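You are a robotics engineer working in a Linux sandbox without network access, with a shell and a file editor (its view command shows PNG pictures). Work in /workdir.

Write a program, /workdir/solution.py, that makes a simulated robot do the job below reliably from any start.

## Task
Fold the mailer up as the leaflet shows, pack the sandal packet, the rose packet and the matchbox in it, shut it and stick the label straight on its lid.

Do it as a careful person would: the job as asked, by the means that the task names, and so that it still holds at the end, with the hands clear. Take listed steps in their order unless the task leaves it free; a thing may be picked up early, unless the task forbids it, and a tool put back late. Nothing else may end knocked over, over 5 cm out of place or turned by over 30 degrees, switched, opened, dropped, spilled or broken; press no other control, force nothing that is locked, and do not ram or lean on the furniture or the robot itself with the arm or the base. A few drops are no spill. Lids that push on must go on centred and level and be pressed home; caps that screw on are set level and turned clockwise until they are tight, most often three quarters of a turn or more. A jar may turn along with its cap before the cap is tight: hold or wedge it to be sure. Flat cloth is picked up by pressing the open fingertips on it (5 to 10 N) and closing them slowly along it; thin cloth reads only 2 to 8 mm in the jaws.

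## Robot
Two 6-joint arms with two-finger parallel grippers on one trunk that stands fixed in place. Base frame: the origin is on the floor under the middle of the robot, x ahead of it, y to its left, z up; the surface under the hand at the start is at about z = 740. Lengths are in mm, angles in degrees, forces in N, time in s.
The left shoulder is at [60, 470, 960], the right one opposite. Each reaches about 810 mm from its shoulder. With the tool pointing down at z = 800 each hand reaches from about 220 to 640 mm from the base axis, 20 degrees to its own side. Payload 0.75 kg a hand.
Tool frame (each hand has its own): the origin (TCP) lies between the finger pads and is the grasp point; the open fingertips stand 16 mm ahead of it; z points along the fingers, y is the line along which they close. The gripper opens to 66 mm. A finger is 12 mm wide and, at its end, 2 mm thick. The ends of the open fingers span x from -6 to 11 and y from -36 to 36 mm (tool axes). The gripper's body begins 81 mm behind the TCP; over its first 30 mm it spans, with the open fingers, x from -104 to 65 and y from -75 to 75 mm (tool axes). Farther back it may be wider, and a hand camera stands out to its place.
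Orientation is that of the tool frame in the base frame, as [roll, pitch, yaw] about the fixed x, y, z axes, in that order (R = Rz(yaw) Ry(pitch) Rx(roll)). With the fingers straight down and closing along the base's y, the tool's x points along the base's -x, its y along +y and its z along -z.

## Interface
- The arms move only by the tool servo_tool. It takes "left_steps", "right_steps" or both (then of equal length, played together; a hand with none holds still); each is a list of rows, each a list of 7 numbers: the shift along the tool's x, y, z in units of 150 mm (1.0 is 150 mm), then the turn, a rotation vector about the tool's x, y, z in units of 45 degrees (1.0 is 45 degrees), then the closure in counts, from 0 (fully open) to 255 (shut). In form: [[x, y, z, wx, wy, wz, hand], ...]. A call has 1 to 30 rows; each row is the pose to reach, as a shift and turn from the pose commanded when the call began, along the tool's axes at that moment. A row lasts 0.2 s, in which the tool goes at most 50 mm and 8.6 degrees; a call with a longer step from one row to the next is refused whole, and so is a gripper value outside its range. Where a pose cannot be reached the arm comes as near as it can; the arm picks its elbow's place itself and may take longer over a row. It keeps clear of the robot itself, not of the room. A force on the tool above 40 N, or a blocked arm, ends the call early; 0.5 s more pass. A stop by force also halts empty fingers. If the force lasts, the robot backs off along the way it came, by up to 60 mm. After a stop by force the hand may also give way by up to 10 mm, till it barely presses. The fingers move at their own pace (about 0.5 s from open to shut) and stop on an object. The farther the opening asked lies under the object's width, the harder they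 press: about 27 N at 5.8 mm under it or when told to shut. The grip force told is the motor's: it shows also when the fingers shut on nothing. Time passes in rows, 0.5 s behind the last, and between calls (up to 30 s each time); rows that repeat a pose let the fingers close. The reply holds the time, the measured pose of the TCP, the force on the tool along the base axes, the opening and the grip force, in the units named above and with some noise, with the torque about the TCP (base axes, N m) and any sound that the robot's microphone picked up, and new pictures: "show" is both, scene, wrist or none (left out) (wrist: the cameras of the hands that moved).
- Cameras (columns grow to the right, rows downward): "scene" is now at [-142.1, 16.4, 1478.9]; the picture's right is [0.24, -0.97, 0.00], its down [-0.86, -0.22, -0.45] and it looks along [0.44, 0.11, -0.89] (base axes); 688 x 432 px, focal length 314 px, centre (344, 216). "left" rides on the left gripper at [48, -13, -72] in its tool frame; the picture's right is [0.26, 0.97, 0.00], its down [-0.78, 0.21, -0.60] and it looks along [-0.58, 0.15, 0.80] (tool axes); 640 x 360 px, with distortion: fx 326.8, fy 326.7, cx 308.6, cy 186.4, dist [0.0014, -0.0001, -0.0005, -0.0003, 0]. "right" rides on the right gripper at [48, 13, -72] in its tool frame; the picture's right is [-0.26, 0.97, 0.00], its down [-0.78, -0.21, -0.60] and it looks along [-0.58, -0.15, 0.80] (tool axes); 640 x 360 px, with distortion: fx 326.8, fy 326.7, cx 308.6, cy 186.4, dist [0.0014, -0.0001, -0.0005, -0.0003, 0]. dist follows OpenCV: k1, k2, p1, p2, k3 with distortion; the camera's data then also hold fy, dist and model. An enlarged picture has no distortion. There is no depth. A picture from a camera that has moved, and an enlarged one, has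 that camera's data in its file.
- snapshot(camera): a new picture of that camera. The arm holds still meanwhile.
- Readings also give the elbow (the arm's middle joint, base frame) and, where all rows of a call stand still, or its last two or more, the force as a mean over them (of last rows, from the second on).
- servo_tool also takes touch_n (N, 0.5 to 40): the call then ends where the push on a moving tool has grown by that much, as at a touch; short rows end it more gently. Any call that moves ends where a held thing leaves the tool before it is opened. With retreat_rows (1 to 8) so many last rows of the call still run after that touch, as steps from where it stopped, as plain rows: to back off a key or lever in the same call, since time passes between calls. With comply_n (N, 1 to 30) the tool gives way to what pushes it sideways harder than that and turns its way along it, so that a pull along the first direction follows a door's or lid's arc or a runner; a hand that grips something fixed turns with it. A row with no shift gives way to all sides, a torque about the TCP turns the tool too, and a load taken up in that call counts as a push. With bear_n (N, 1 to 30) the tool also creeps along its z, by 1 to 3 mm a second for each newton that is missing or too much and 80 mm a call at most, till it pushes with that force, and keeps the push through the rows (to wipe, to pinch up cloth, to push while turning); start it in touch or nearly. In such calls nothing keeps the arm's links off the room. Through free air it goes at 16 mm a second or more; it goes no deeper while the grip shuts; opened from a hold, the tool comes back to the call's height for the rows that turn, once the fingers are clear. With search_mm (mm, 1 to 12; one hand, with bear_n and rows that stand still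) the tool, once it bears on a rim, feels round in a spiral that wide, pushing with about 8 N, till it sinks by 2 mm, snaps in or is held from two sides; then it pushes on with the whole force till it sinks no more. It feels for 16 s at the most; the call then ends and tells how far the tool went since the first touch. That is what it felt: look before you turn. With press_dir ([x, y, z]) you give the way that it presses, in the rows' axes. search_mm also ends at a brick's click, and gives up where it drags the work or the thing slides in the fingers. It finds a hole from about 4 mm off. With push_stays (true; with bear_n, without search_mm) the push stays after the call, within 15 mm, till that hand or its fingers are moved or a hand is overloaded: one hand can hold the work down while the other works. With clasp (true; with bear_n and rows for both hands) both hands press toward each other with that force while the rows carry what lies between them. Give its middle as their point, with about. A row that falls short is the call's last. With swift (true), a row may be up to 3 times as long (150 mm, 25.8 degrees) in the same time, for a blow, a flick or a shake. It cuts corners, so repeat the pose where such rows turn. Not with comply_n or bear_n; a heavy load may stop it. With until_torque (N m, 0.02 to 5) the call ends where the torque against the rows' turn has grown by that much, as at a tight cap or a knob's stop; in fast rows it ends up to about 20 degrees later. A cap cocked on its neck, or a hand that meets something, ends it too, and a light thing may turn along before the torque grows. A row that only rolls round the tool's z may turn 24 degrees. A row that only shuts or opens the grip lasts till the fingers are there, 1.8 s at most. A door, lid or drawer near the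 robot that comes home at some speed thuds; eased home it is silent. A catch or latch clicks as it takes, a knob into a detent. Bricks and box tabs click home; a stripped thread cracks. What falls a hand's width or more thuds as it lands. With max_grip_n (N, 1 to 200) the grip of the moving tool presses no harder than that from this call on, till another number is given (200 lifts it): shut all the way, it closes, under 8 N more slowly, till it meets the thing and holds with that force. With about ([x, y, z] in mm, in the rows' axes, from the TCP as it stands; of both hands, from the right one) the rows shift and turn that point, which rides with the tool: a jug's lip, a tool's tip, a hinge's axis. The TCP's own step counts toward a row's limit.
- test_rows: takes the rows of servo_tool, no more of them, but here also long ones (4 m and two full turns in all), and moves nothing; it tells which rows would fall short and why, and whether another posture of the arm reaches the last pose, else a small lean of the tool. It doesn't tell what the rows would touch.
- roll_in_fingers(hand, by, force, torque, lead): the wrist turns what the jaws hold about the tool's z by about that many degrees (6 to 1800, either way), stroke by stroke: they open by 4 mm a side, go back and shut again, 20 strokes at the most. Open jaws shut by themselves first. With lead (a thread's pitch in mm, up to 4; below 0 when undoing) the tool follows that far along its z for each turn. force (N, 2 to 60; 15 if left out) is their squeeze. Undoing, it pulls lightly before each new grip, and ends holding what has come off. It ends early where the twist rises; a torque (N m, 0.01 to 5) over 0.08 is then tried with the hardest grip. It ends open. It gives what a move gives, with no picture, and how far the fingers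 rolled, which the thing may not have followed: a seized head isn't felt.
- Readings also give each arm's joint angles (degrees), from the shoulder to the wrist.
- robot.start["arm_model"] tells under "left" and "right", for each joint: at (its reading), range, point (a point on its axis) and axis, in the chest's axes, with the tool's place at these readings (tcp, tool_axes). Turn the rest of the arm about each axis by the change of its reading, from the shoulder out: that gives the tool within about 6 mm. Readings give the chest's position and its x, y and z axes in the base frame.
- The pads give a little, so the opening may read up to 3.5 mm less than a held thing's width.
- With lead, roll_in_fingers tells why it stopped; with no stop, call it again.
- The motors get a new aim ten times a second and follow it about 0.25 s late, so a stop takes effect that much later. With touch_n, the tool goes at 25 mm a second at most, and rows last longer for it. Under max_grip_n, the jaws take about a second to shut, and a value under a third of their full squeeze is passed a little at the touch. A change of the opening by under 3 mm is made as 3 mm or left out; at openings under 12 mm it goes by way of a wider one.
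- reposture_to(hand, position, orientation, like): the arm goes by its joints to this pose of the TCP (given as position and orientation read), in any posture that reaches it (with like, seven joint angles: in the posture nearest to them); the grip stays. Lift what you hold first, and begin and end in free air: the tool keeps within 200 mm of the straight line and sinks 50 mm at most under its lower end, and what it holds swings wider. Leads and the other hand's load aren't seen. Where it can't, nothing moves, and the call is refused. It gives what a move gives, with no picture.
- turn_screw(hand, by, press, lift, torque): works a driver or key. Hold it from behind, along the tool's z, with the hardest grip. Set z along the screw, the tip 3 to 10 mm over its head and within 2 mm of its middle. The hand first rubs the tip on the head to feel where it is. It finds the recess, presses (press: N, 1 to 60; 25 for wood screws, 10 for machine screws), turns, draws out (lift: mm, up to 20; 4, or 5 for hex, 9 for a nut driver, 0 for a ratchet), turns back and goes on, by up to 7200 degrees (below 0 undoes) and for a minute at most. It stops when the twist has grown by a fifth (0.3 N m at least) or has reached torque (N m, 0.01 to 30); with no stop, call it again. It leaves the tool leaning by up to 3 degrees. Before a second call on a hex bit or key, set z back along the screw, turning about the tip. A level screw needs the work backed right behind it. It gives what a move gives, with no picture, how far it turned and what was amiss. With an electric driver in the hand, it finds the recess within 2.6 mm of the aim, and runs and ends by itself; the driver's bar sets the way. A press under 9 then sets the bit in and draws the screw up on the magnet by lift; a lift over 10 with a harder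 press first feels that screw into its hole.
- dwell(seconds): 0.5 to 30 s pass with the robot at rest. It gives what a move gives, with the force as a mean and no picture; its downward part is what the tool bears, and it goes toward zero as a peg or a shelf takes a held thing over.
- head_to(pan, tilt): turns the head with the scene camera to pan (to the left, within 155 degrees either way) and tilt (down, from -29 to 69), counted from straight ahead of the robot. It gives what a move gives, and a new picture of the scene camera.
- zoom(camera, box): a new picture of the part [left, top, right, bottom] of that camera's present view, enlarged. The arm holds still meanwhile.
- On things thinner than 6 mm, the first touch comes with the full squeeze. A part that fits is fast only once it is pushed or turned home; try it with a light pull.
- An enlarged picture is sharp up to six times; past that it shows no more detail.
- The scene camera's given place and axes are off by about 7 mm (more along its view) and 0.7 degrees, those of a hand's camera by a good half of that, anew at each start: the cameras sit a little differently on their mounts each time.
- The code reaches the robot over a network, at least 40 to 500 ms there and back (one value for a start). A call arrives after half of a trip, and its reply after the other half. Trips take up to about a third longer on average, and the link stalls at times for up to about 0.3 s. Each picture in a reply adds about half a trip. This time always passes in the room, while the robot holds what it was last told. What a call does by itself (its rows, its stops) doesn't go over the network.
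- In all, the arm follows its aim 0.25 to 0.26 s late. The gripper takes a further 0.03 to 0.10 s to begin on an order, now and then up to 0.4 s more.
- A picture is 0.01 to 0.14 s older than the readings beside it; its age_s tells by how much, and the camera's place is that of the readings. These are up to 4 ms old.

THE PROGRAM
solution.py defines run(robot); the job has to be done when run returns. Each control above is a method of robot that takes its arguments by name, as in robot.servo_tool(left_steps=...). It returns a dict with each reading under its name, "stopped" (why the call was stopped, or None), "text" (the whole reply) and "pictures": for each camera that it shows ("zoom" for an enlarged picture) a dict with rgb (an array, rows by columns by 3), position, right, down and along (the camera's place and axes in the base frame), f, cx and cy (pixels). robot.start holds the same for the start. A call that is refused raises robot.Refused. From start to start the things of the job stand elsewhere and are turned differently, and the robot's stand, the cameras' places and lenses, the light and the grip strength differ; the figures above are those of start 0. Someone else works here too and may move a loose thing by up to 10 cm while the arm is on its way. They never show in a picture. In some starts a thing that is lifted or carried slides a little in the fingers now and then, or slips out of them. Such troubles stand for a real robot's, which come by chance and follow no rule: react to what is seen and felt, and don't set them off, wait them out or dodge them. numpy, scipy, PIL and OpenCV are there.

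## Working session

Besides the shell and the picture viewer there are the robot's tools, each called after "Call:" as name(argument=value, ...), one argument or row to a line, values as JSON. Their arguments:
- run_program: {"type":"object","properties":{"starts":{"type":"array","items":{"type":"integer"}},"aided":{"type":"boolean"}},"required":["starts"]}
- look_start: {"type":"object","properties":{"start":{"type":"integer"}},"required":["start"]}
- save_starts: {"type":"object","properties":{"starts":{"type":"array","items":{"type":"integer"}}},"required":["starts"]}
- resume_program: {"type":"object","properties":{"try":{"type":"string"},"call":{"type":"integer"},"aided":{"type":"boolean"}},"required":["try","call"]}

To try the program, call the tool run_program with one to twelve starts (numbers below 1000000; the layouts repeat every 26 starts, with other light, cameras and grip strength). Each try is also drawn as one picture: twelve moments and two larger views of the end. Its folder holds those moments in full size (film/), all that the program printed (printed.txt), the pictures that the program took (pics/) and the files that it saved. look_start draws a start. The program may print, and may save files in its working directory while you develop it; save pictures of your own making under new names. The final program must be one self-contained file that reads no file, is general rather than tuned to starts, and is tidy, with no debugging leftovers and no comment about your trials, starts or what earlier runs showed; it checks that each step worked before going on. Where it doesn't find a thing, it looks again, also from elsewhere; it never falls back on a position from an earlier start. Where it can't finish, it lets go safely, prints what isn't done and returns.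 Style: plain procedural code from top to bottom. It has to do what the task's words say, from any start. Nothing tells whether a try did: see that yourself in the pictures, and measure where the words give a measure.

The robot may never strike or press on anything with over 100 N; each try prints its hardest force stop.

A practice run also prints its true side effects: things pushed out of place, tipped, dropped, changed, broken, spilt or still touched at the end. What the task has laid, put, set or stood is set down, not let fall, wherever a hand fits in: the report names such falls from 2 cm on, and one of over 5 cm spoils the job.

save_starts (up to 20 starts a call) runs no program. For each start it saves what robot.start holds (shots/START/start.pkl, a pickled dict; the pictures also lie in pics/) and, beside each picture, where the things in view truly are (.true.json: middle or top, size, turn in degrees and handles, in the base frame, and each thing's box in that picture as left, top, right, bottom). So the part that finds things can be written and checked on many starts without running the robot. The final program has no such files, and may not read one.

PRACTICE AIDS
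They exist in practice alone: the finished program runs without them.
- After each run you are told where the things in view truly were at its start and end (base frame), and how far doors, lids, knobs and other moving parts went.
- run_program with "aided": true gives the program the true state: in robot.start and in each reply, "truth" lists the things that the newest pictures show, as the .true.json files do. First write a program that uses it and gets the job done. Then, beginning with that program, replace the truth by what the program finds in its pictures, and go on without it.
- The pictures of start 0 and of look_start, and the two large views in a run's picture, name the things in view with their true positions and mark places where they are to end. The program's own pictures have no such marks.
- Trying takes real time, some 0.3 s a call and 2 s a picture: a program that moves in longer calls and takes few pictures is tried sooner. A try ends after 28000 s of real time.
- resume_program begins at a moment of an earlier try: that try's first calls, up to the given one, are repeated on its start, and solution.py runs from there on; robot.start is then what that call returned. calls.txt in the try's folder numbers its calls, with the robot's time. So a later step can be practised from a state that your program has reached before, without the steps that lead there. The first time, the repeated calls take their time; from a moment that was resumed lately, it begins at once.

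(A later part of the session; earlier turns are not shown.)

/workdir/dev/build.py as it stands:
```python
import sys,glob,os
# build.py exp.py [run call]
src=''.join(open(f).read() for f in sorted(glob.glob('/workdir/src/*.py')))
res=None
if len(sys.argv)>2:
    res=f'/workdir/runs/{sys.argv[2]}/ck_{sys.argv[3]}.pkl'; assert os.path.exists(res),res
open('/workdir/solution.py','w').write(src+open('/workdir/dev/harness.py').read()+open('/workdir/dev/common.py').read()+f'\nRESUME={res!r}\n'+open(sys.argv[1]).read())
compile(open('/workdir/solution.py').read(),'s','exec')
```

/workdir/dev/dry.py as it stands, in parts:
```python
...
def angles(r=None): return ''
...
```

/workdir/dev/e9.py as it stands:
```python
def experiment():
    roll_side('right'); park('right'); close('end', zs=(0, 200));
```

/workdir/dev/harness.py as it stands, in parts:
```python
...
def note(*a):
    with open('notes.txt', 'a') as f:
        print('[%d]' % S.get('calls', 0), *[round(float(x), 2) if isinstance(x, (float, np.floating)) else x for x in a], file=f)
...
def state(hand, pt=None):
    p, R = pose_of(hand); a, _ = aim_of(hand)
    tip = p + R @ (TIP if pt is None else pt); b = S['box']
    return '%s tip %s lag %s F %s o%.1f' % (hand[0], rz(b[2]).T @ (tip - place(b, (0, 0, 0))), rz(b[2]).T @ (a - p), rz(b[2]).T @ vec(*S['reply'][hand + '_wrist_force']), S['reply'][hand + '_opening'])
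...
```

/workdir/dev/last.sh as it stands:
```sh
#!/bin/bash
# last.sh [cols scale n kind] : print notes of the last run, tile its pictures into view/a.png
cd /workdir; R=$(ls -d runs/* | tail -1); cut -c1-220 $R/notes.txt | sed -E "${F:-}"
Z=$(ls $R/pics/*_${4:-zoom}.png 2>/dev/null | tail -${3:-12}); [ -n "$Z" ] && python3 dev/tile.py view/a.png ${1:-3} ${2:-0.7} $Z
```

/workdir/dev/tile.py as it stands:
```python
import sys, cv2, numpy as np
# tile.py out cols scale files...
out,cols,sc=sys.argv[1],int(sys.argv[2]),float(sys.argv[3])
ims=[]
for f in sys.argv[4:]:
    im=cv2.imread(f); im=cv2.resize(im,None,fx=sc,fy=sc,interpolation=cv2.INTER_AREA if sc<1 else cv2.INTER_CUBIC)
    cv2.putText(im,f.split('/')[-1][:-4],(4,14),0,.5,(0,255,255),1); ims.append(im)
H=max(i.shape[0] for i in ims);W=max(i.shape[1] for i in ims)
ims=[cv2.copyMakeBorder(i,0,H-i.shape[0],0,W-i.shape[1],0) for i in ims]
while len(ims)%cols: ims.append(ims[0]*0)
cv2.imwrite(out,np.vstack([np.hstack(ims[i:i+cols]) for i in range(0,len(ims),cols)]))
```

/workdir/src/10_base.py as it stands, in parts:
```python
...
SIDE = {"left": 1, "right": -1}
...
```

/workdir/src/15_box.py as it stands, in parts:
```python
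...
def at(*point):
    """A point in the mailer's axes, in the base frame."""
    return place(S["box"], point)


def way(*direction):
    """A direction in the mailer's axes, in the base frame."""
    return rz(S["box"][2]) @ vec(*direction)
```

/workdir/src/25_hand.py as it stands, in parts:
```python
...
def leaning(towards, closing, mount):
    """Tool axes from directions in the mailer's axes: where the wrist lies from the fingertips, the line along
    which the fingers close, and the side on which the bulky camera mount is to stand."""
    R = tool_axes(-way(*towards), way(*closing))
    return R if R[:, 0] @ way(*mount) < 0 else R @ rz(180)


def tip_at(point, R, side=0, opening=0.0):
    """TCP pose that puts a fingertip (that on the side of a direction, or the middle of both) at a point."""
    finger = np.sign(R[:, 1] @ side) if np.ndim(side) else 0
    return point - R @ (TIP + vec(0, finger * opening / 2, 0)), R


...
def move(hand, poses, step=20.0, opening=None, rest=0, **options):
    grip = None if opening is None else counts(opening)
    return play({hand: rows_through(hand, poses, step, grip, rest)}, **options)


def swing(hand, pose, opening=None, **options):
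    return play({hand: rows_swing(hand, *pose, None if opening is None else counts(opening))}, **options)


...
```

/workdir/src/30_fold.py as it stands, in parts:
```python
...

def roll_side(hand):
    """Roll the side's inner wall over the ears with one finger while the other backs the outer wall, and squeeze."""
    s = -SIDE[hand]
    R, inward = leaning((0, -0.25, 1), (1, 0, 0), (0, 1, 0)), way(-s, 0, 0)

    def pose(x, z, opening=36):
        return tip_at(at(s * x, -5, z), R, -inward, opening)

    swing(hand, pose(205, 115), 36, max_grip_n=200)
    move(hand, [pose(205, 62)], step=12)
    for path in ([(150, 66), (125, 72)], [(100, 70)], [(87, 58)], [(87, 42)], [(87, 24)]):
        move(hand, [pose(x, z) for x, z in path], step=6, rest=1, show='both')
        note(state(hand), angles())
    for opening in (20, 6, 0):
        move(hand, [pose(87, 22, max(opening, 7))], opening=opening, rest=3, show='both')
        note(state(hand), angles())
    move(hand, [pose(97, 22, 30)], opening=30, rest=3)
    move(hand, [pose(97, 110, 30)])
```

```bash
cd /workdir && F='s/(eLF|eLB|oL|tL|iL)=[-0-9]* //g' dev/last.sh 3 0.7 8 right
```

```text
[124] r tip [107.9  -4.2  70.9] lag [-1.  -0.8  1.1] F [ 8.7 -4.1  0.2] o35.8 [348, -25, 741] y-95 t0 F=73 B=64 oR=88 tR=4 iR=16 wR=-1
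[125] r tip [84.  -3.7 69.8] lag [-2.1 -1.3  0.2] F [10.4 -3.4  1.5] o35.8 [348, -25, 741] y-95 t0 F=73 B=64 eRF=123 eRB=113 oR=101 tR=8 iR=20
[126] r tip [68.6 -3.6 60.4] lag [ 0.4 -1.3 -2.4] F [ 8.6 -4.2  3.6] o36.0 [348, -25, 741] y-95 t0 F=68 eRF=139 eRB=133 oR=112 tR=14 iR=28
[127] r tip [65.5 -3.6 46.2] lag [ 3.3 -1.3 -4.2] F [-1.9  1.6  6.1] o36.2 [348, -25, 741] y-95 t0 F=66 eRF=136 eRB=131 oR=112 tR=32 iR=49
[128] r tip [60.1 -2.9 40.6] lag [  8.4  -1.8 -16.5] F [ 4.2 -3.3 22. ] o35.5 [348, -25, 741] y-95 t0 F=70 eRF=149 eRB=146 oR=118 tR=31 iR=52
[129] r tip [57.  -3.  41.9] lag [ 19.   -1.5 -19.8] F [-12.2   2.7   7.7] o23.4 [348, -26, 741] y-95 t0 F=66 B=66 eRF=147 eRB=145 oR=116 tR=28 iR=57
[130] r tip [60.9 -2.8 46.7] lag [ 21.4  -1.6 -24.6] F [-14.3   4.3  13.2] o10.1 [348, -26, 741] y-95 t0 F=65 B=64 eRF=144 eRB=146 oR=115 tR=28 iR=57
[131] r tip [61.3 -3.  47.8] lag [ 21.   -1.4 -25.7] F [-9.   1.3 15.1] o0.0 [348, -26, 741] y-95 t0 F=65 B=63 eRF=144 oR=118 tR=31 iR=29
[135] end [348, -26, 741] y-95 t0 F=63 B=52 eRF=90 lid=0 wL=-1
```

View /workdir/view/a.png

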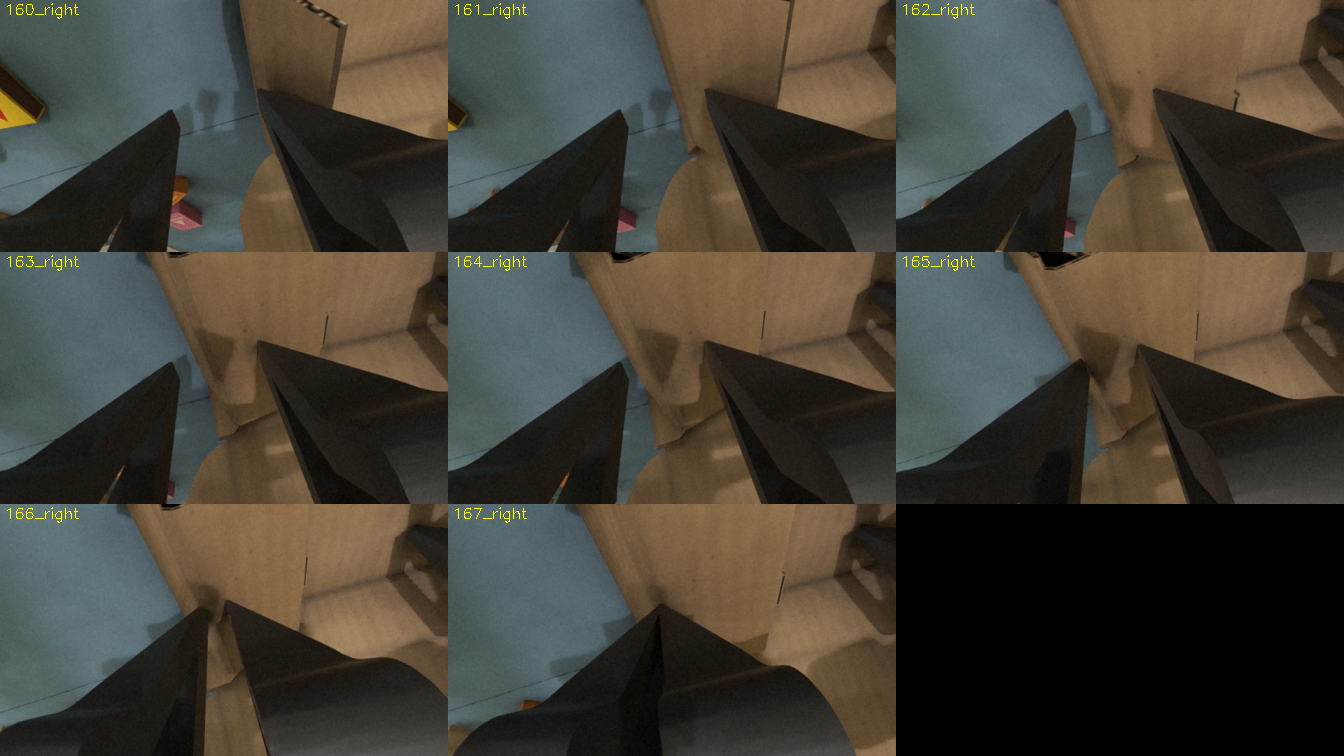

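```bash
cd /workdir && python3 - <<'EOF'
s=open('/workdir/src/30_fold.py').read()
i=s.index('def roll_side')
s=s[:i]+'''def roll_side(hand):
    """Roll the side's inner wall over the ears with one finger while the other backs the outer wall, and squeeze."""
    s = -SIDE[hand]
    R, inward = leaning((0, -0.25, 1), (1, 0, 0), (0, 1, 0)), way(-s, 0, 0)

    def pose(x, z, opening=36):
        return tip_at(at(s * x, -3, z), R, inward, opening)

    swing(hand, pose(172, 115), 36, max_grip_n=200)
    move(hand, [pose(172, 68)], step=12)
    for path in ([(130, 79), (100, 86)], [(80, 85)], [(66, 78)], [(57, 66)], [(53, 54)], [(53, 42)], [(53, 30)]):
        move(hand, [pose(x, z) for x, z in path], step=6, rest=1, show='both')
        note(state(hand), angles())
    for opening in (24, 14, 7, 0):
        move(hand, [pose(87 - max(opening, 7), 24, max(opening, 7))], opening=opening, rest=3, show='both')
        note(state(hand), angles())
    move(hand, [pose(68, 22, 30)], opening=30, rest=3, show='both')
    move(hand, [pose(68, 110, 30)], show='both')
'''
open('/workdir/src/30_fold.py','w').write(s)
EOF
python3 dev/build.py dev/e9.py 024_start13 121 && python3 dev/dry.py | grep -v 'feeder\|pots'
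```

```text
dry run done
```

Call:
resume_program(
  try="024_start13",
  call=121,
  aided=true,
)

```text
start 13: the program ran to its end; ended at 370 s after 17 calls; force stops 0; side effects: order is still touched; picture: runs/026_start13/film.png
truly, at the start (base frame, mm): mailer middle [345.0, -61.0, 741.0], turned -97.0 degrees; sandal packet middle [479.0, -261.0, 751.0], turned 126.0 degrees; mailer inside top [349.0, -62.0, 742.0], turned -97.0 degrees; rose packet middle [578.0, -277.0, 751.0], turned -85.0 degrees; matchbox middle [311.0, -288.0, 748.0], turned -100.0 degrees; label middle [575.0, 231.0, 815.0], turned -82.0 degrees; mailer right inner wall middle [326.0, -222.0, 741.0], turned to 0.0 degrees (shut 90.0, open 0.0); mailer right wall top middle [329.0, -197.0, 741.0], turned to -0.0 degrees (shut 90.0, open 0.0); mailer right outer wall middle [332.0, -170.0, 741.0], turned to -0.0 degrees (shut 90.0, open 0.0); mailer right back ear middle [405.0, -174.0, 741.0], turned to 0.0 degrees (shut 90.0, open 0.0); green pot middle [330.0, -360.0, 762.0], turned -90.0 degrees; mailer right front ear middle [260.0, -157.0, 741.0], turned to -0.0 degrees (shut 90.0, open 0.0); mailer right lid wing middle [483.0, -173.0, 741.0], turned to 0.0 degrees (shut 90.0, open 0.0); mailer back wall middle [419.0, -70.0, 741.0], turned to -0.0 degrees (shut 90.0, open 0.0); mailer front wall middle [271.0, -52.0, 741.0], turned to 0.0 degrees (shut 90.0, open 0.0); mailer left front ear middle [284.0, 52.0, 741.0], turned to -0.0 degrees (shut 90.0, open 0.0)
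truly, at the end (base frame, mm): mailer middle [348.0, -25.0, 741.0], turned -95.0 degrees; sandal packet middle [479.0, -261.0, 751.0], turned 126.0 degrees; mailer inside top [352.0, -26.0, 742.0], turned -95.0 degrees; rose packet middle [578.0, -277.0, 751.0], turned -85.0 degrees; matchbox middle [311.0, -288.0, 748.0], turned -100.0 degrees; label middle [575.0, 231.0, 815.0], turned -82.0 degrees; mailer left outer wall middle [358.0, 84.0, 741.0], turned to 0.2 degrees (shut 90.0, open 0.0); mailer left front ear middle [300.0, 85.0, 762.0], turned to -0.0 degrees (shut 90.0, open 0.0); mailer left back ear middle [418.0, 74.0, 761.0], turned to 0.0 degrees (shut 90.0, open 0.0); mailer left wall top middle [361.0, 111.0, 741.0], turned to -0.0 degrees (shut 90.0, open 0.0); mailer front wall middle [290.0, -20.0, 763.0], turned to 71.2 degrees (shut 90.0, open 0.0); mailer back wall middle [409.0, -31.0, 763.0], turned to 64.9 degrees (shut 90.0, open 0.0); mailer left inner wall middle [363.0, 136.0, 741.0], turned to -0.0 degrees (shut 90.0, open 0.0); mailer left lid wing middle [450.0, 61.0, 831.0], turned to -0.6 degrees (shut 90.0, open 0.0); mailer lid middle [440.0, -34.0, 830.0], turned to -0.2 degrees (shut 90.0, open 0.0); mailer right front ear middle [302.0, -110.0, 769.0], turned to 75.3 degrees (shut 90.0, open 0.0)
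truly, parts that move: mailer right inner wall turns from 90 (shut) to 0 (open) degrees: 0 at the start, 0 to 117.7 on the way, 65.8 at the end; mailer right wall top turns from 90 (shut) to 0 (open) degrees: -0 at the start, -0 to 29.2 on the way, 12.2 at the end; mailer right outer wall turns from 90 (shut) to 0 (open) degrees: -0 at the start, -0 to 98.6 on the way, 55.8 at the end; mailer right back ear turns from 90 (shut) to 0 (open) degrees: 0 at the start, 0 to 108.7 on the way, 74.3 at the end; mailer right front ear turns from 90 (shut) to 0 (open) degrees: -0 at the start, -0 to 117.2 on the way, 75.3 at the end; mailer right lid wing turns from 90 (shut) to 0 (open) degrees: 0 at the start, -1.4 to 0 on the way, -1.4 at the end; mailer back wall turns from 90 (shut) to 0 (open) degrees: -0 at the start, -0 to 64.9 on the way, 64.9 at the end; mailer front wall turns from 90 (shut) to 0 (open) degrees: 0 at the start, 0 to 73.1 on the way, 71.2 at the end
```

```bash
cd /workdir && F='s/(eLF|eLB|oL|tL|iL)=[-0-9]* //g' dev/last.sh 4 0.55 12 right
```

```text
[124] r tip [118.6  -2.4  86.1] lag [-0.7 -0.5 -0.1] F [ 8.  -4.4  0.8] o35.8 [348, -25, 741] y-95 t0 F=73 B=64 eRF=84 eRB=82 oR=75 tR=6 iR=19
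[125] r tip [98.8 -1.9 85.1] lag [-0.8 -1.1 -0.1] F [ 8.3 -4.   1.3] o36.0 [348, -25, 741] y-95 t0 F=73 B=64 eRF=88 eRB=88 oR=87 tR=6 iR=19
[126] r tip [85.7 -1.6 79. ] lag [-1.7 -1.4 -1. ] F [ 9.6 -3.8  2. ] o35.8 [348, -25, 741] y-95 t0 F=73 B=64 eRF=98 eRB=96 oR=93 tR=10 iR=24 wR=-1
[127] r tip [74.6 -1.2 67.5] lag [ 0.3 -1.7 -1.5] F [ 8.8 -3.6  2.8] o36.0 [348, -25, 741] y-95 t0 F=73 B=64 eRF=108 eRB=103 oR=96 tR=23 iR=35
[128] r tip [70.6 -1.1 55.2] lag [ 0.4 -1.8 -1.2] F [10.1 -4.9  3.4] o35.8 [348, -25, 741] y-95 t0 F=73 B=64 eRF=108 eRB=104 oR=96 tR=27 iR=57
[129] r tip [69.9 -1.1 44.6] lag [ 1.  -1.7 -2.5] F [-1.   0.3  6.2] o36.0 [348, -25, 741] y-95 t0 F=73 B=64 eRF=116 eRB=109 oR=98 tR=29 iR=74
[130] r tip [65.4  0.2 40.8] lag [  5.2  -2.9 -10.7] F [ 1.3 -1.1 17.6] o35.5 [348, -25, 741] y-95 t0 F=73 B=64 eRF=117 eRB=109 oR=99 tR=25 iR=81
[131] r tip [66.7  0.5 40. ] lag [  7.9  -3.1 -15.9] F [ 3.6 -4.3 24.5] o30.7 [348, -25, 741] y-95 t0 F=72 B=64 eRF=111 eRB=104 oR=97 tR=10 iR=102
[132] r tip [72.2  0.5 40.1] lag [  7.2  -3.1 -16.1] F [-0.3 -2.8 13.9] o24.2 [348, -25, 741] y-95 t0 F=71 B=65 eRF=99 eRB=97 oR=93 tR=3 iR=117 wR=-1
[133] r tip [76.   0.5 39.9] lag [  6.9  -3.1 -15.9] F [-1.5 -1.8 13.7] o19.5 [348, -25, 741] y-95 t0 F=71 B=65 eRF=91 eRB=91 oR=91 tR=12 iR=118 wR=-1
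[134] r tip [76.9  0.5 40. ] lag [  6.1  -3.2 -15.9] F [ 5.6 -5.3 13.1] o18.1 [348, -25, 741] y-95 t0 F=71 B=65 eRF=90 eRB=90 oR=90 tR=16 iR=116 wR=-1
[138] end [348, -25, 741] y-95 t0 F=71 B=65 eRF=75 lid=0 wL=-1
```

View /workdir/view/a.png

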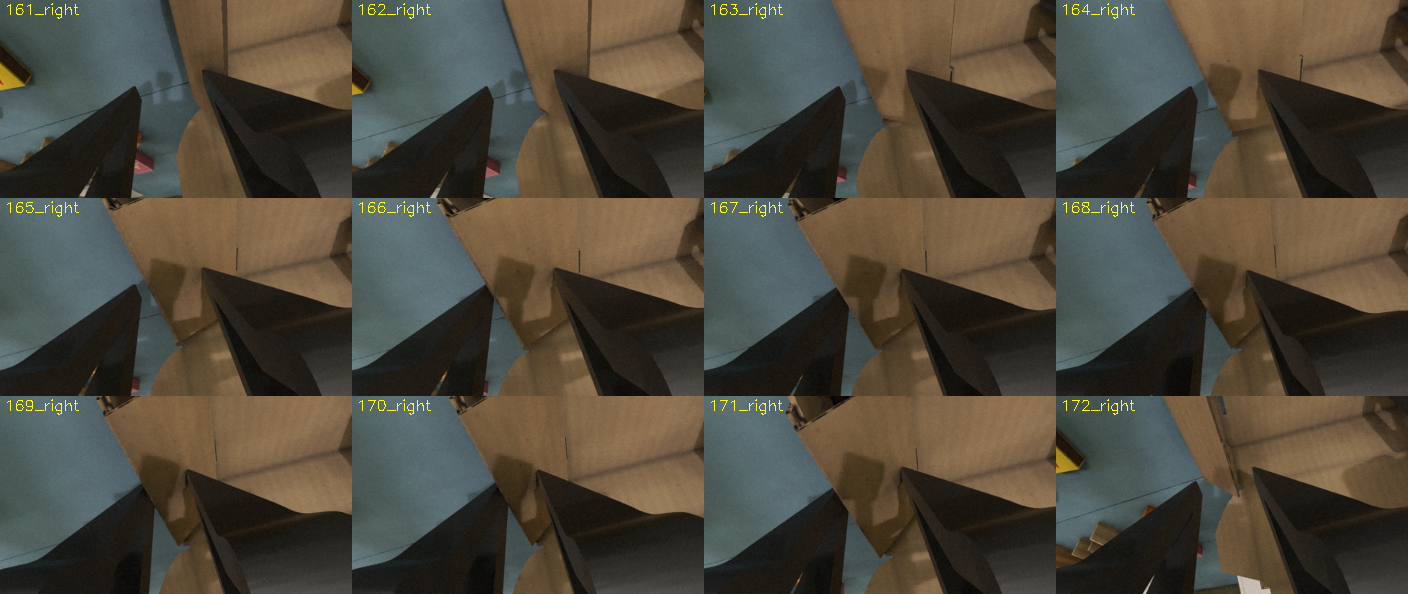

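```bash
cd /workdir; ls; ls dev src; wc -l src/* dev/*
```

```text
dev
pics
runs
shots
solution.py
src
start0
view
dev:
build.py
cal0.py
cal1.py
common.py
dry.py
e1.py
e2.py
e3.py
e4.py
e5.py
e6.py
e7.py
e8.py
e9.py
fingfit.py
geom.py
harness.py
last.sh
load.py
mk.py
mont.py
rect.py
tile.py

src:
10_base.py
15_box.py
20_see.py
25_hand.py
30_fold.py
  257 src/10_base.py
   58 src/15_box.py
  268 src/20_see.py
   54 src/25_hand.py
  185 src/30_fold.py
    8 dev/build.py
   69 dev/cal0.py
   49 dev/cal1.py
   16 dev/common.py
   61 dev/dry.py
   18 dev/e1.py
   41 dev/e2.py
   10 dev/e3.py
   12 dev/e4.py
   26 dev/e5.py
   40 dev/e6.py
   41 dev/e7.py
   17 dev/e8.py
    2 dev/e9.py
   46 dev/fingfit.py
   20 dev/geom.py
   58 dev/harness.py
    4 dev/last.sh
   14 dev/load.py
    8 dev/mk.py
   15 dev/mont.py
   10 dev/rect.py
   11 dev/tile.py
 1418 total
```

```bash
cd /workdir; cat src/10_base.py src/15_box.py
```

```text
import cv2
import numpy as np
from scipy.ndimage import map_coordinates
from scipy.optimize import least_squares
from scipy.spatial.transform import Rotation

HANDS = ("left", "right")
SIDE = {"left": 1, "right": -1}
TABLE = 740.0
CARD = 1.5
UP = np.array([0.0, 0.0, 1.0])
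OPEN, SHUT = 0, 255
TIP = np.array([2.5, 0.0, 16.0])
UPPER_ARM, UPPER_ARM_LEAN, FOREARM, HAND = 305.9, 11.31, 300.0, 199.7
JOINT_LOW = np.array([-172, -100, 6, -170, -100, -171])
JOINT_HIGH = np.array([172, 68, 174, 170, 122, 171])
TOOL_IN_ARM = np.array([[0.0, 0, 1], [0, 1, 0], [-1, 0, 0]])

STIFFNESS = np.array([1.2, 4.6, 4.0, 1.2, 2.0, 0.15])
LAG_MIDDLE = np.array([0.0, -0.45, 0.25, 0.0, -0.3, 0.0])
LAG_SWING = np.array([0.17, 0.68, 0.45, 0.25, 0.25, 0.3])

S = {}


class Failed(Exception):
    """A step of the job could not be done."""


# ---------------------------------------------------------------- geometry

def vec(*a):
    return np.array(a, float)


def unit(v):
    return np.asarray(v, float) / np.linalg.norm(v)


def sin(a):
    return np.sin(np.radians(a))


def cos(a):
    return np.cos(np.radians(a))


def tan(a):
    return np.tan(np.radians(a))


def atan2(y, x):
    return np.degrees(np.arctan2(y, x))


def wrap(a, period=360):
    return (a + period / 2) % period - period / 2


def rx(a):
    return np.array([[1, 0, 0], [0, cos(a), -sin(a)], [0, sin(a), cos(a)]])


def ry(a):
    return np.array([[cos(a), 0, sin(a)], [0, 1, 0], [-sin(a), 0, cos(a)]])


def rz(a):
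    return np.array([[cos(a), -sin(a), 0], [sin(a), cos(a), 0], [0, 0, 1]])


def turn(w):
    return cv2.Rodrigues(np.radians(np.asarray(w, float)))[0]


def turn_of(R):
    return Rotation.from_matrix(R).as_rotvec(degrees=True)


def tool_axes(along, closing):
    """Tool orientation with the fingers along one direction, closing as near as can be along another."""
    z = unit(along)
    y = unit(closing - z * np.dot(closing, z))
    return np.column_stack([np.cross(y, z), y, z])


# ---------------------------------------------------------------- arm kinematics

def shoulder(hand):
    return vec(60, 470 * SIDE[hand], 960)


def forward(hand, q):
    """TCP pose for the joints: waist, shoulder, elbow, forearm roll, wrist pitch, wrist roll."""
    waist = rz(q[0])
    fore = waist @ ry(q[1] + q[2] - 90)
    R = fore @ rx(q[3]) @ ry(q[4]) @ rx(q[5]) @ TOOL_IN_ARM
    elbow = shoulder(hand) + waist @ ry(q[1] + UPPER_ARM_LEAN) @ UP * UPPER_ARM
    return elbow + fore[:, 0] * FOREARM + R[:, 2] * HAND, R


def inverse(hand, p, R):
    """Joints for a TCP pose, with the elbow up and the wrist bent down."""
    w = p - R[:, 2] * HAND - shoulder(hand)
    d = np.linalg.norm(w)
    at_shoulder = np.degrees(np.arccos(np.clip((UPPER_ARM**2 + d * d - FOREARM**2) / (2 * UPPER_ARM * d), -1, 1)))
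    at_elbow = np.degrees(np.arccos(np.clip((UPPER_ARM**2 + FOREARM**2 - d * d) / (2 * UPPER_ARM * FOREARM), -1, 1)))
    q0 = atan2(w[1], w[0])
    q1 = atan2(np.hypot(w[0], w[1]), w[2]) - at_shoulder - UPPER_ARM_LEAN
    q2 = 180 - at_elbow + UPPER_ARM_LEAN
    M = (rz(q0) @ ry(q1 + q2 - 90)).T @ R @ TOOL_IN_ARM.T
    return vec(q0, q1, q2, atan2(M[1, 0], -M[2, 0]), atan2(np.hypot(M[1, 0], M[2, 0]), M[0, 0]), atan2(M[0, 1], M[0, 2]))


def read_pose(reply, hand):
    angles = reply[hand + "_orientation"]
    return vec(*reply[hand + "_position"]), Rotation.from_euler("xyz", angles, degrees=True).as_matrix()


def read_joints(reply, hand):
    return inverse(hand, *read_pose(reply, hand))


def pose_of(hand):
    """Where the TCP truly is."""
    return forward(hand, read_joints(S["reply"], hand) + S["offset"][hand])


def aim_of(hand):
    """Where the TCP is truly told to be."""
    return forward(hand, S["aim"][hand] + S["offset"][hand])


def joints_for(hand, p, R):
    return inverse(hand, p, R) - S["offset"][hand]


def reachable(hand, p, R):
    q = joints_for(hand, p, R)
    return bool(np.all(q > JOINT_LOW) and np.all(q < JOINT_HIGH) and q[2] > 22 and q[4] > 8)


# ---------------------------------------------------------------- moving

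def begin(robot):
    S.update(robot=robot, reply=robot.start, offset={h: np.zeros(6) for h in HANDS}, grip={h: OPEN for h in HANDS},
             command={}, aim={}, push={}, heading={})
    for hand in HANDS:
        take_reading_as_aim(hand)


def take_reading_as_aim(hand):
    S["command"][hand] = S["aim"][hand] = read_joints(S["reply"], hand)
    S["push"][hand], S["heading"][hand] = np.zeros(3), np.zeros(6)


def wind_up(hand, q, push):
    """How far the soft joints must be told past their place for the fingertips to push with that force."""
    if not push.any():
        return np.zeros(6)
    tips = [p + R @ TIP for p, R in (forward(hand, q + d) for d in np.vstack([np.zeros(6), np.eye(6) * 0.01]))]
    return (np.array(tips[1:]) - tips[0]) @ push / (1000 * np.radians(0.01)) / STIFFNESS


def led(hand, path):
    """Commands for rows: each joint is told ahead of its aim by what load, friction and weight hold it back."""
    before, heading, out = S["aim"][hand] + wind_up(hand, S["aim"][hand], S["push"][hand]), S["heading"][hand], []
    for q, grip, push in path:
        loaded = q + wind_up(hand, q, push)
        heading = np.clip(heading + (loaded - before) / 0.12, -1, 1)
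        out.append(dict(command=loaded + LAG_MIDDLE + LAG_SWING * heading, grip=grip, aim=q, push=push, heading=heading))
        before = loaded
    return out


def play(rows, show="none", **options):
    """Run rows of (joint aims, closure, push) for one hand or both. Returns why the robot stopped, or None."""
    rows = {hand: led(hand, path) for hand, path in rows.items()}
    count = max(len(r) for r in rows.values())
    for first in range(0, count, 30):
        steps, last = {}, {}
        for hand, path in rows.items():
            p0, R0 = forward(hand, S["command"][hand])
            steps[hand + "_steps"] = []
            for k in range(first, min(count, first + 30)):
                last[hand] = path[min(k, len(path) - 1)]
                p, R = forward(hand, last[hand]["command"])
                row = [*(R0.T @ (p - p0) / 150), *(turn_of(R0.T @ R) / 45), last[hand]["grip"]]
                steps[hand + "_steps"].append([float(x) for x in row])
        reply = S["robot"].servo_tool(show=show if first + 30 >= count else "none", **steps, **options)
        S["reply"] = reply
        why = reply["stopped"] or next((v for k, v in reply.items() if "out of reach" in k), None)
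        for hand in rows:
            for name, value in last[hand].items():
                S[name][hand] = value
            if why:
                take_reading_as_aim(hand)
        if why:
            if reply["stopped"]:
                for hand in set(HANDS) - set(rows):
                    S["command"][hand] = read_joints(reply, hand)
                    if S["push"][hand].any():
                        play({hand: [(S["aim"][hand], S["grip"][hand], S["push"][hand] * share) for share in (0.5, 1, 1)]})
            return why
    return None


def rows_through(hand, poses, step=20.0, grip=None, rest=0):
    """Rows that take the TCP along straight lines through true poses: (position, axes) or (position, axes, push)."""
    grip = S["grip"][hand] if grip is None else grip
    (p0, R0), f0 = aim_of(hand), S["push"][hand]
    rows = []
    for p, R, *push in poses:
        w, f = turn_of(R0.T @ R), push[0] if push else np.zeros(3)
        n = int(max(np.linalg.norm(p - p0) / step, np.linalg.norm(w) / min(5.5, step * 0.7),
                    np.linalg.norm(f - f0) / 4, 0.5) + 0.999)
        for t in np.arange(1, n + 1) / n:
            rows.append((joints_for(hand, p0 + (p - p0) * t, R0 @ turn(w * t)), grip, f0 + (f - f0) * t))
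        p0, R0, f0 = p, R, f
    return rows + rows[-1:] * rest


def rows_swing(hand, p, R, grip=None, rest=0):
    """Rows that take the arm to a true pose by its joints, easing in and out."""
    grip = S["grip"][hand] if grip is None else grip
    q0, q1 = S["aim"][hand], joints_for(hand, p, R)
    poses = [forward(hand, q0 + (q1 - q0) * t) for t in np.linspace(0, 1, 11)]
    rate = max(max(np.linalg.norm(b[0] - a[0]) / 42, np.linalg.norm(turn_of(a[1].T @ b[1])) / 7.2)
               for a, b in zip(poses, poses[1:]))
    speeds = np.r_[0.5, np.ones(int(rate * 10)), 0.5, 0.2]
    rows = [(q0 + (q1 - q0) * t, grip, np.zeros(3)) for t in np.cumsum(speeds) / speeds.sum()]
    return rows + rows[-1:] * rest


def parked(hand):
    return vec(290, 410 * SIDE[hand], 1040), tool_axes(-UP, vec(0, 1, 0))


# ---------------------------------------------------------------- cameras

def camera_of(picture):
    axes = np.column_stack([picture["right"], picture["down"], picture["along"]])
    return dict(picture, p=vec(*picture["position"]), R=Rotation.from_matrix(axes).as_matrix())


def project(cam, points):
    d = (points - cam["p"]) @ cam["R"]
    x, y = d[..., 0] / d[..., 2], d[..., 1] / d[..., 2]
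    if cam.get("dist") is not None:
        k, r = cam["dist"], x * x + y * y
        s = 1 + k[0] * r + k[1] * r * r
        x, y = (x * s + 2 * k[2] * x * y + k[3] * (r + 2 * x * x), y * s + k[2] * (r + 2 * y * y) + 2 * k[3] * x * y)
    return np.stack([cam["cx"] - 0.5 + cam["f"] * x, cam["cy"] - 0.5 + cam.get("fy", cam["f"]) * y], -1)


def nudged(cam, x):
    return dict(cam, p=cam["p"] + x[:3], R=turn(x[3:]) @ cam["R"])


# ---------------------------------------------------------------- the mailer's shape
# Its own axes: x to its right, y from the front wall towards the lid, z up; the origin is its floor's middle.
# Each panel has a parent, a point on its crease, the way it sticks out from there, and its outline, all in the flat blank.

def mirrored(half):
    return half + [(-x, y) for x, y in half[::-1]]


def list_panels():
    notch = [(-9, -92), (-4, -88.5), (4, -88.5), (9, -92)]
    panels = {
        "floor": (None, (0, 0), (0, 1), mirrored([(85.7, -51), (85.7, 51)])),
        "front": ("floor", (0, -51), (0, -1), mirrored([(11.2, -99), (83.3, -99), (83.3, -51)]) + notch),
        "back": ("floor", (0, 51), (0, 1), mirrored([(83.3, 51), (83.3, 99)])),
        "lid": ("back", (0, 99), (0, 1), mirrored([(78, 99), (78, 198)])),
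        "tuck": ("lid", (0, 198), (0, 1), mirrored([(73, 198), (73, 223), (71.6, 232.4), (65.3, 239.3), (55, 241.3)]))}
    ear = [(83.3, 52.5), (127, 53.3), (130.3, 57), (130.3, 82), (105.5, 96), (83.3, 97.5)]
    inner = [(138.7, -49.4), (184.9, -46.3), (184.9, -9.5), (187.8, -9), (187.8, 9), (184.9, 9.5), (184.9, 46.3), (138.7, 49.4)]
    wing = [(78, 99), (80.3, 98.9), (90.7, 102.9), (100.8, 112.3), (109.5, 125.6), (117.5, 143), (117.5, 180.5), (78, 194)]
    for hand, s in SIDE.items():
        for name, parent, crease, outline in (
                ("front ear", "front", 83.3, [(x, -y) for x, y in ear[::-1]]), ("back ear", "back", 83.3, ear),
                ("outer", "floor", 85.7, [(85.7, -52), (133.8, -52), (133.8, 52), (85.7, 52)]),
                ("top", hand + " outer", 133.8, [(133.8, -49.4), (138.7, -49.4), (138.7, 49.4), (133.8, 49.4)]),
                ("inner", hand + " top", 138.7, inner), ("wing", "lid", 78, wing)):
            panels[hand + " " + name] = (parent, (-s * crease, 0), (-s, 0), [(-s * x, y) for x, y in outline[::-s]])
    return panels


PANELS = list_panels()


def folded(name, angles, points):
    """Where points of a panel, given in the flat blank, lie in the mailer's axes with the creases at these angles."""
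    points = np.asarray(points, float)
    while name != "floor":
        parent, crease, out, _ = PANELS[name]
        pivot = vec(*crease, CARD / 2)
        points = (points - pivot) @ turn(np.cross(vec(*out, 0), UP) * angles.get(name, 0.0)).T + pivot
        name = parent
    return points


def place(pose, points):
    """Points in the axes of a thing at pose (x, y, yaw), in the base frame; z counts from the table."""
    return np.asarray(points, float) @ rz(pose[2]).T + vec(pose[0], pose[1], TABLE)


def at(*point):
    """A point in the mailer's axes, in the base frame."""
    return place(S["box"], point)


def way(*direction):
    """A direction in the mailer's axes, in the base frame."""
    return rz(S["box"][2]) @ vec(*direction)
```

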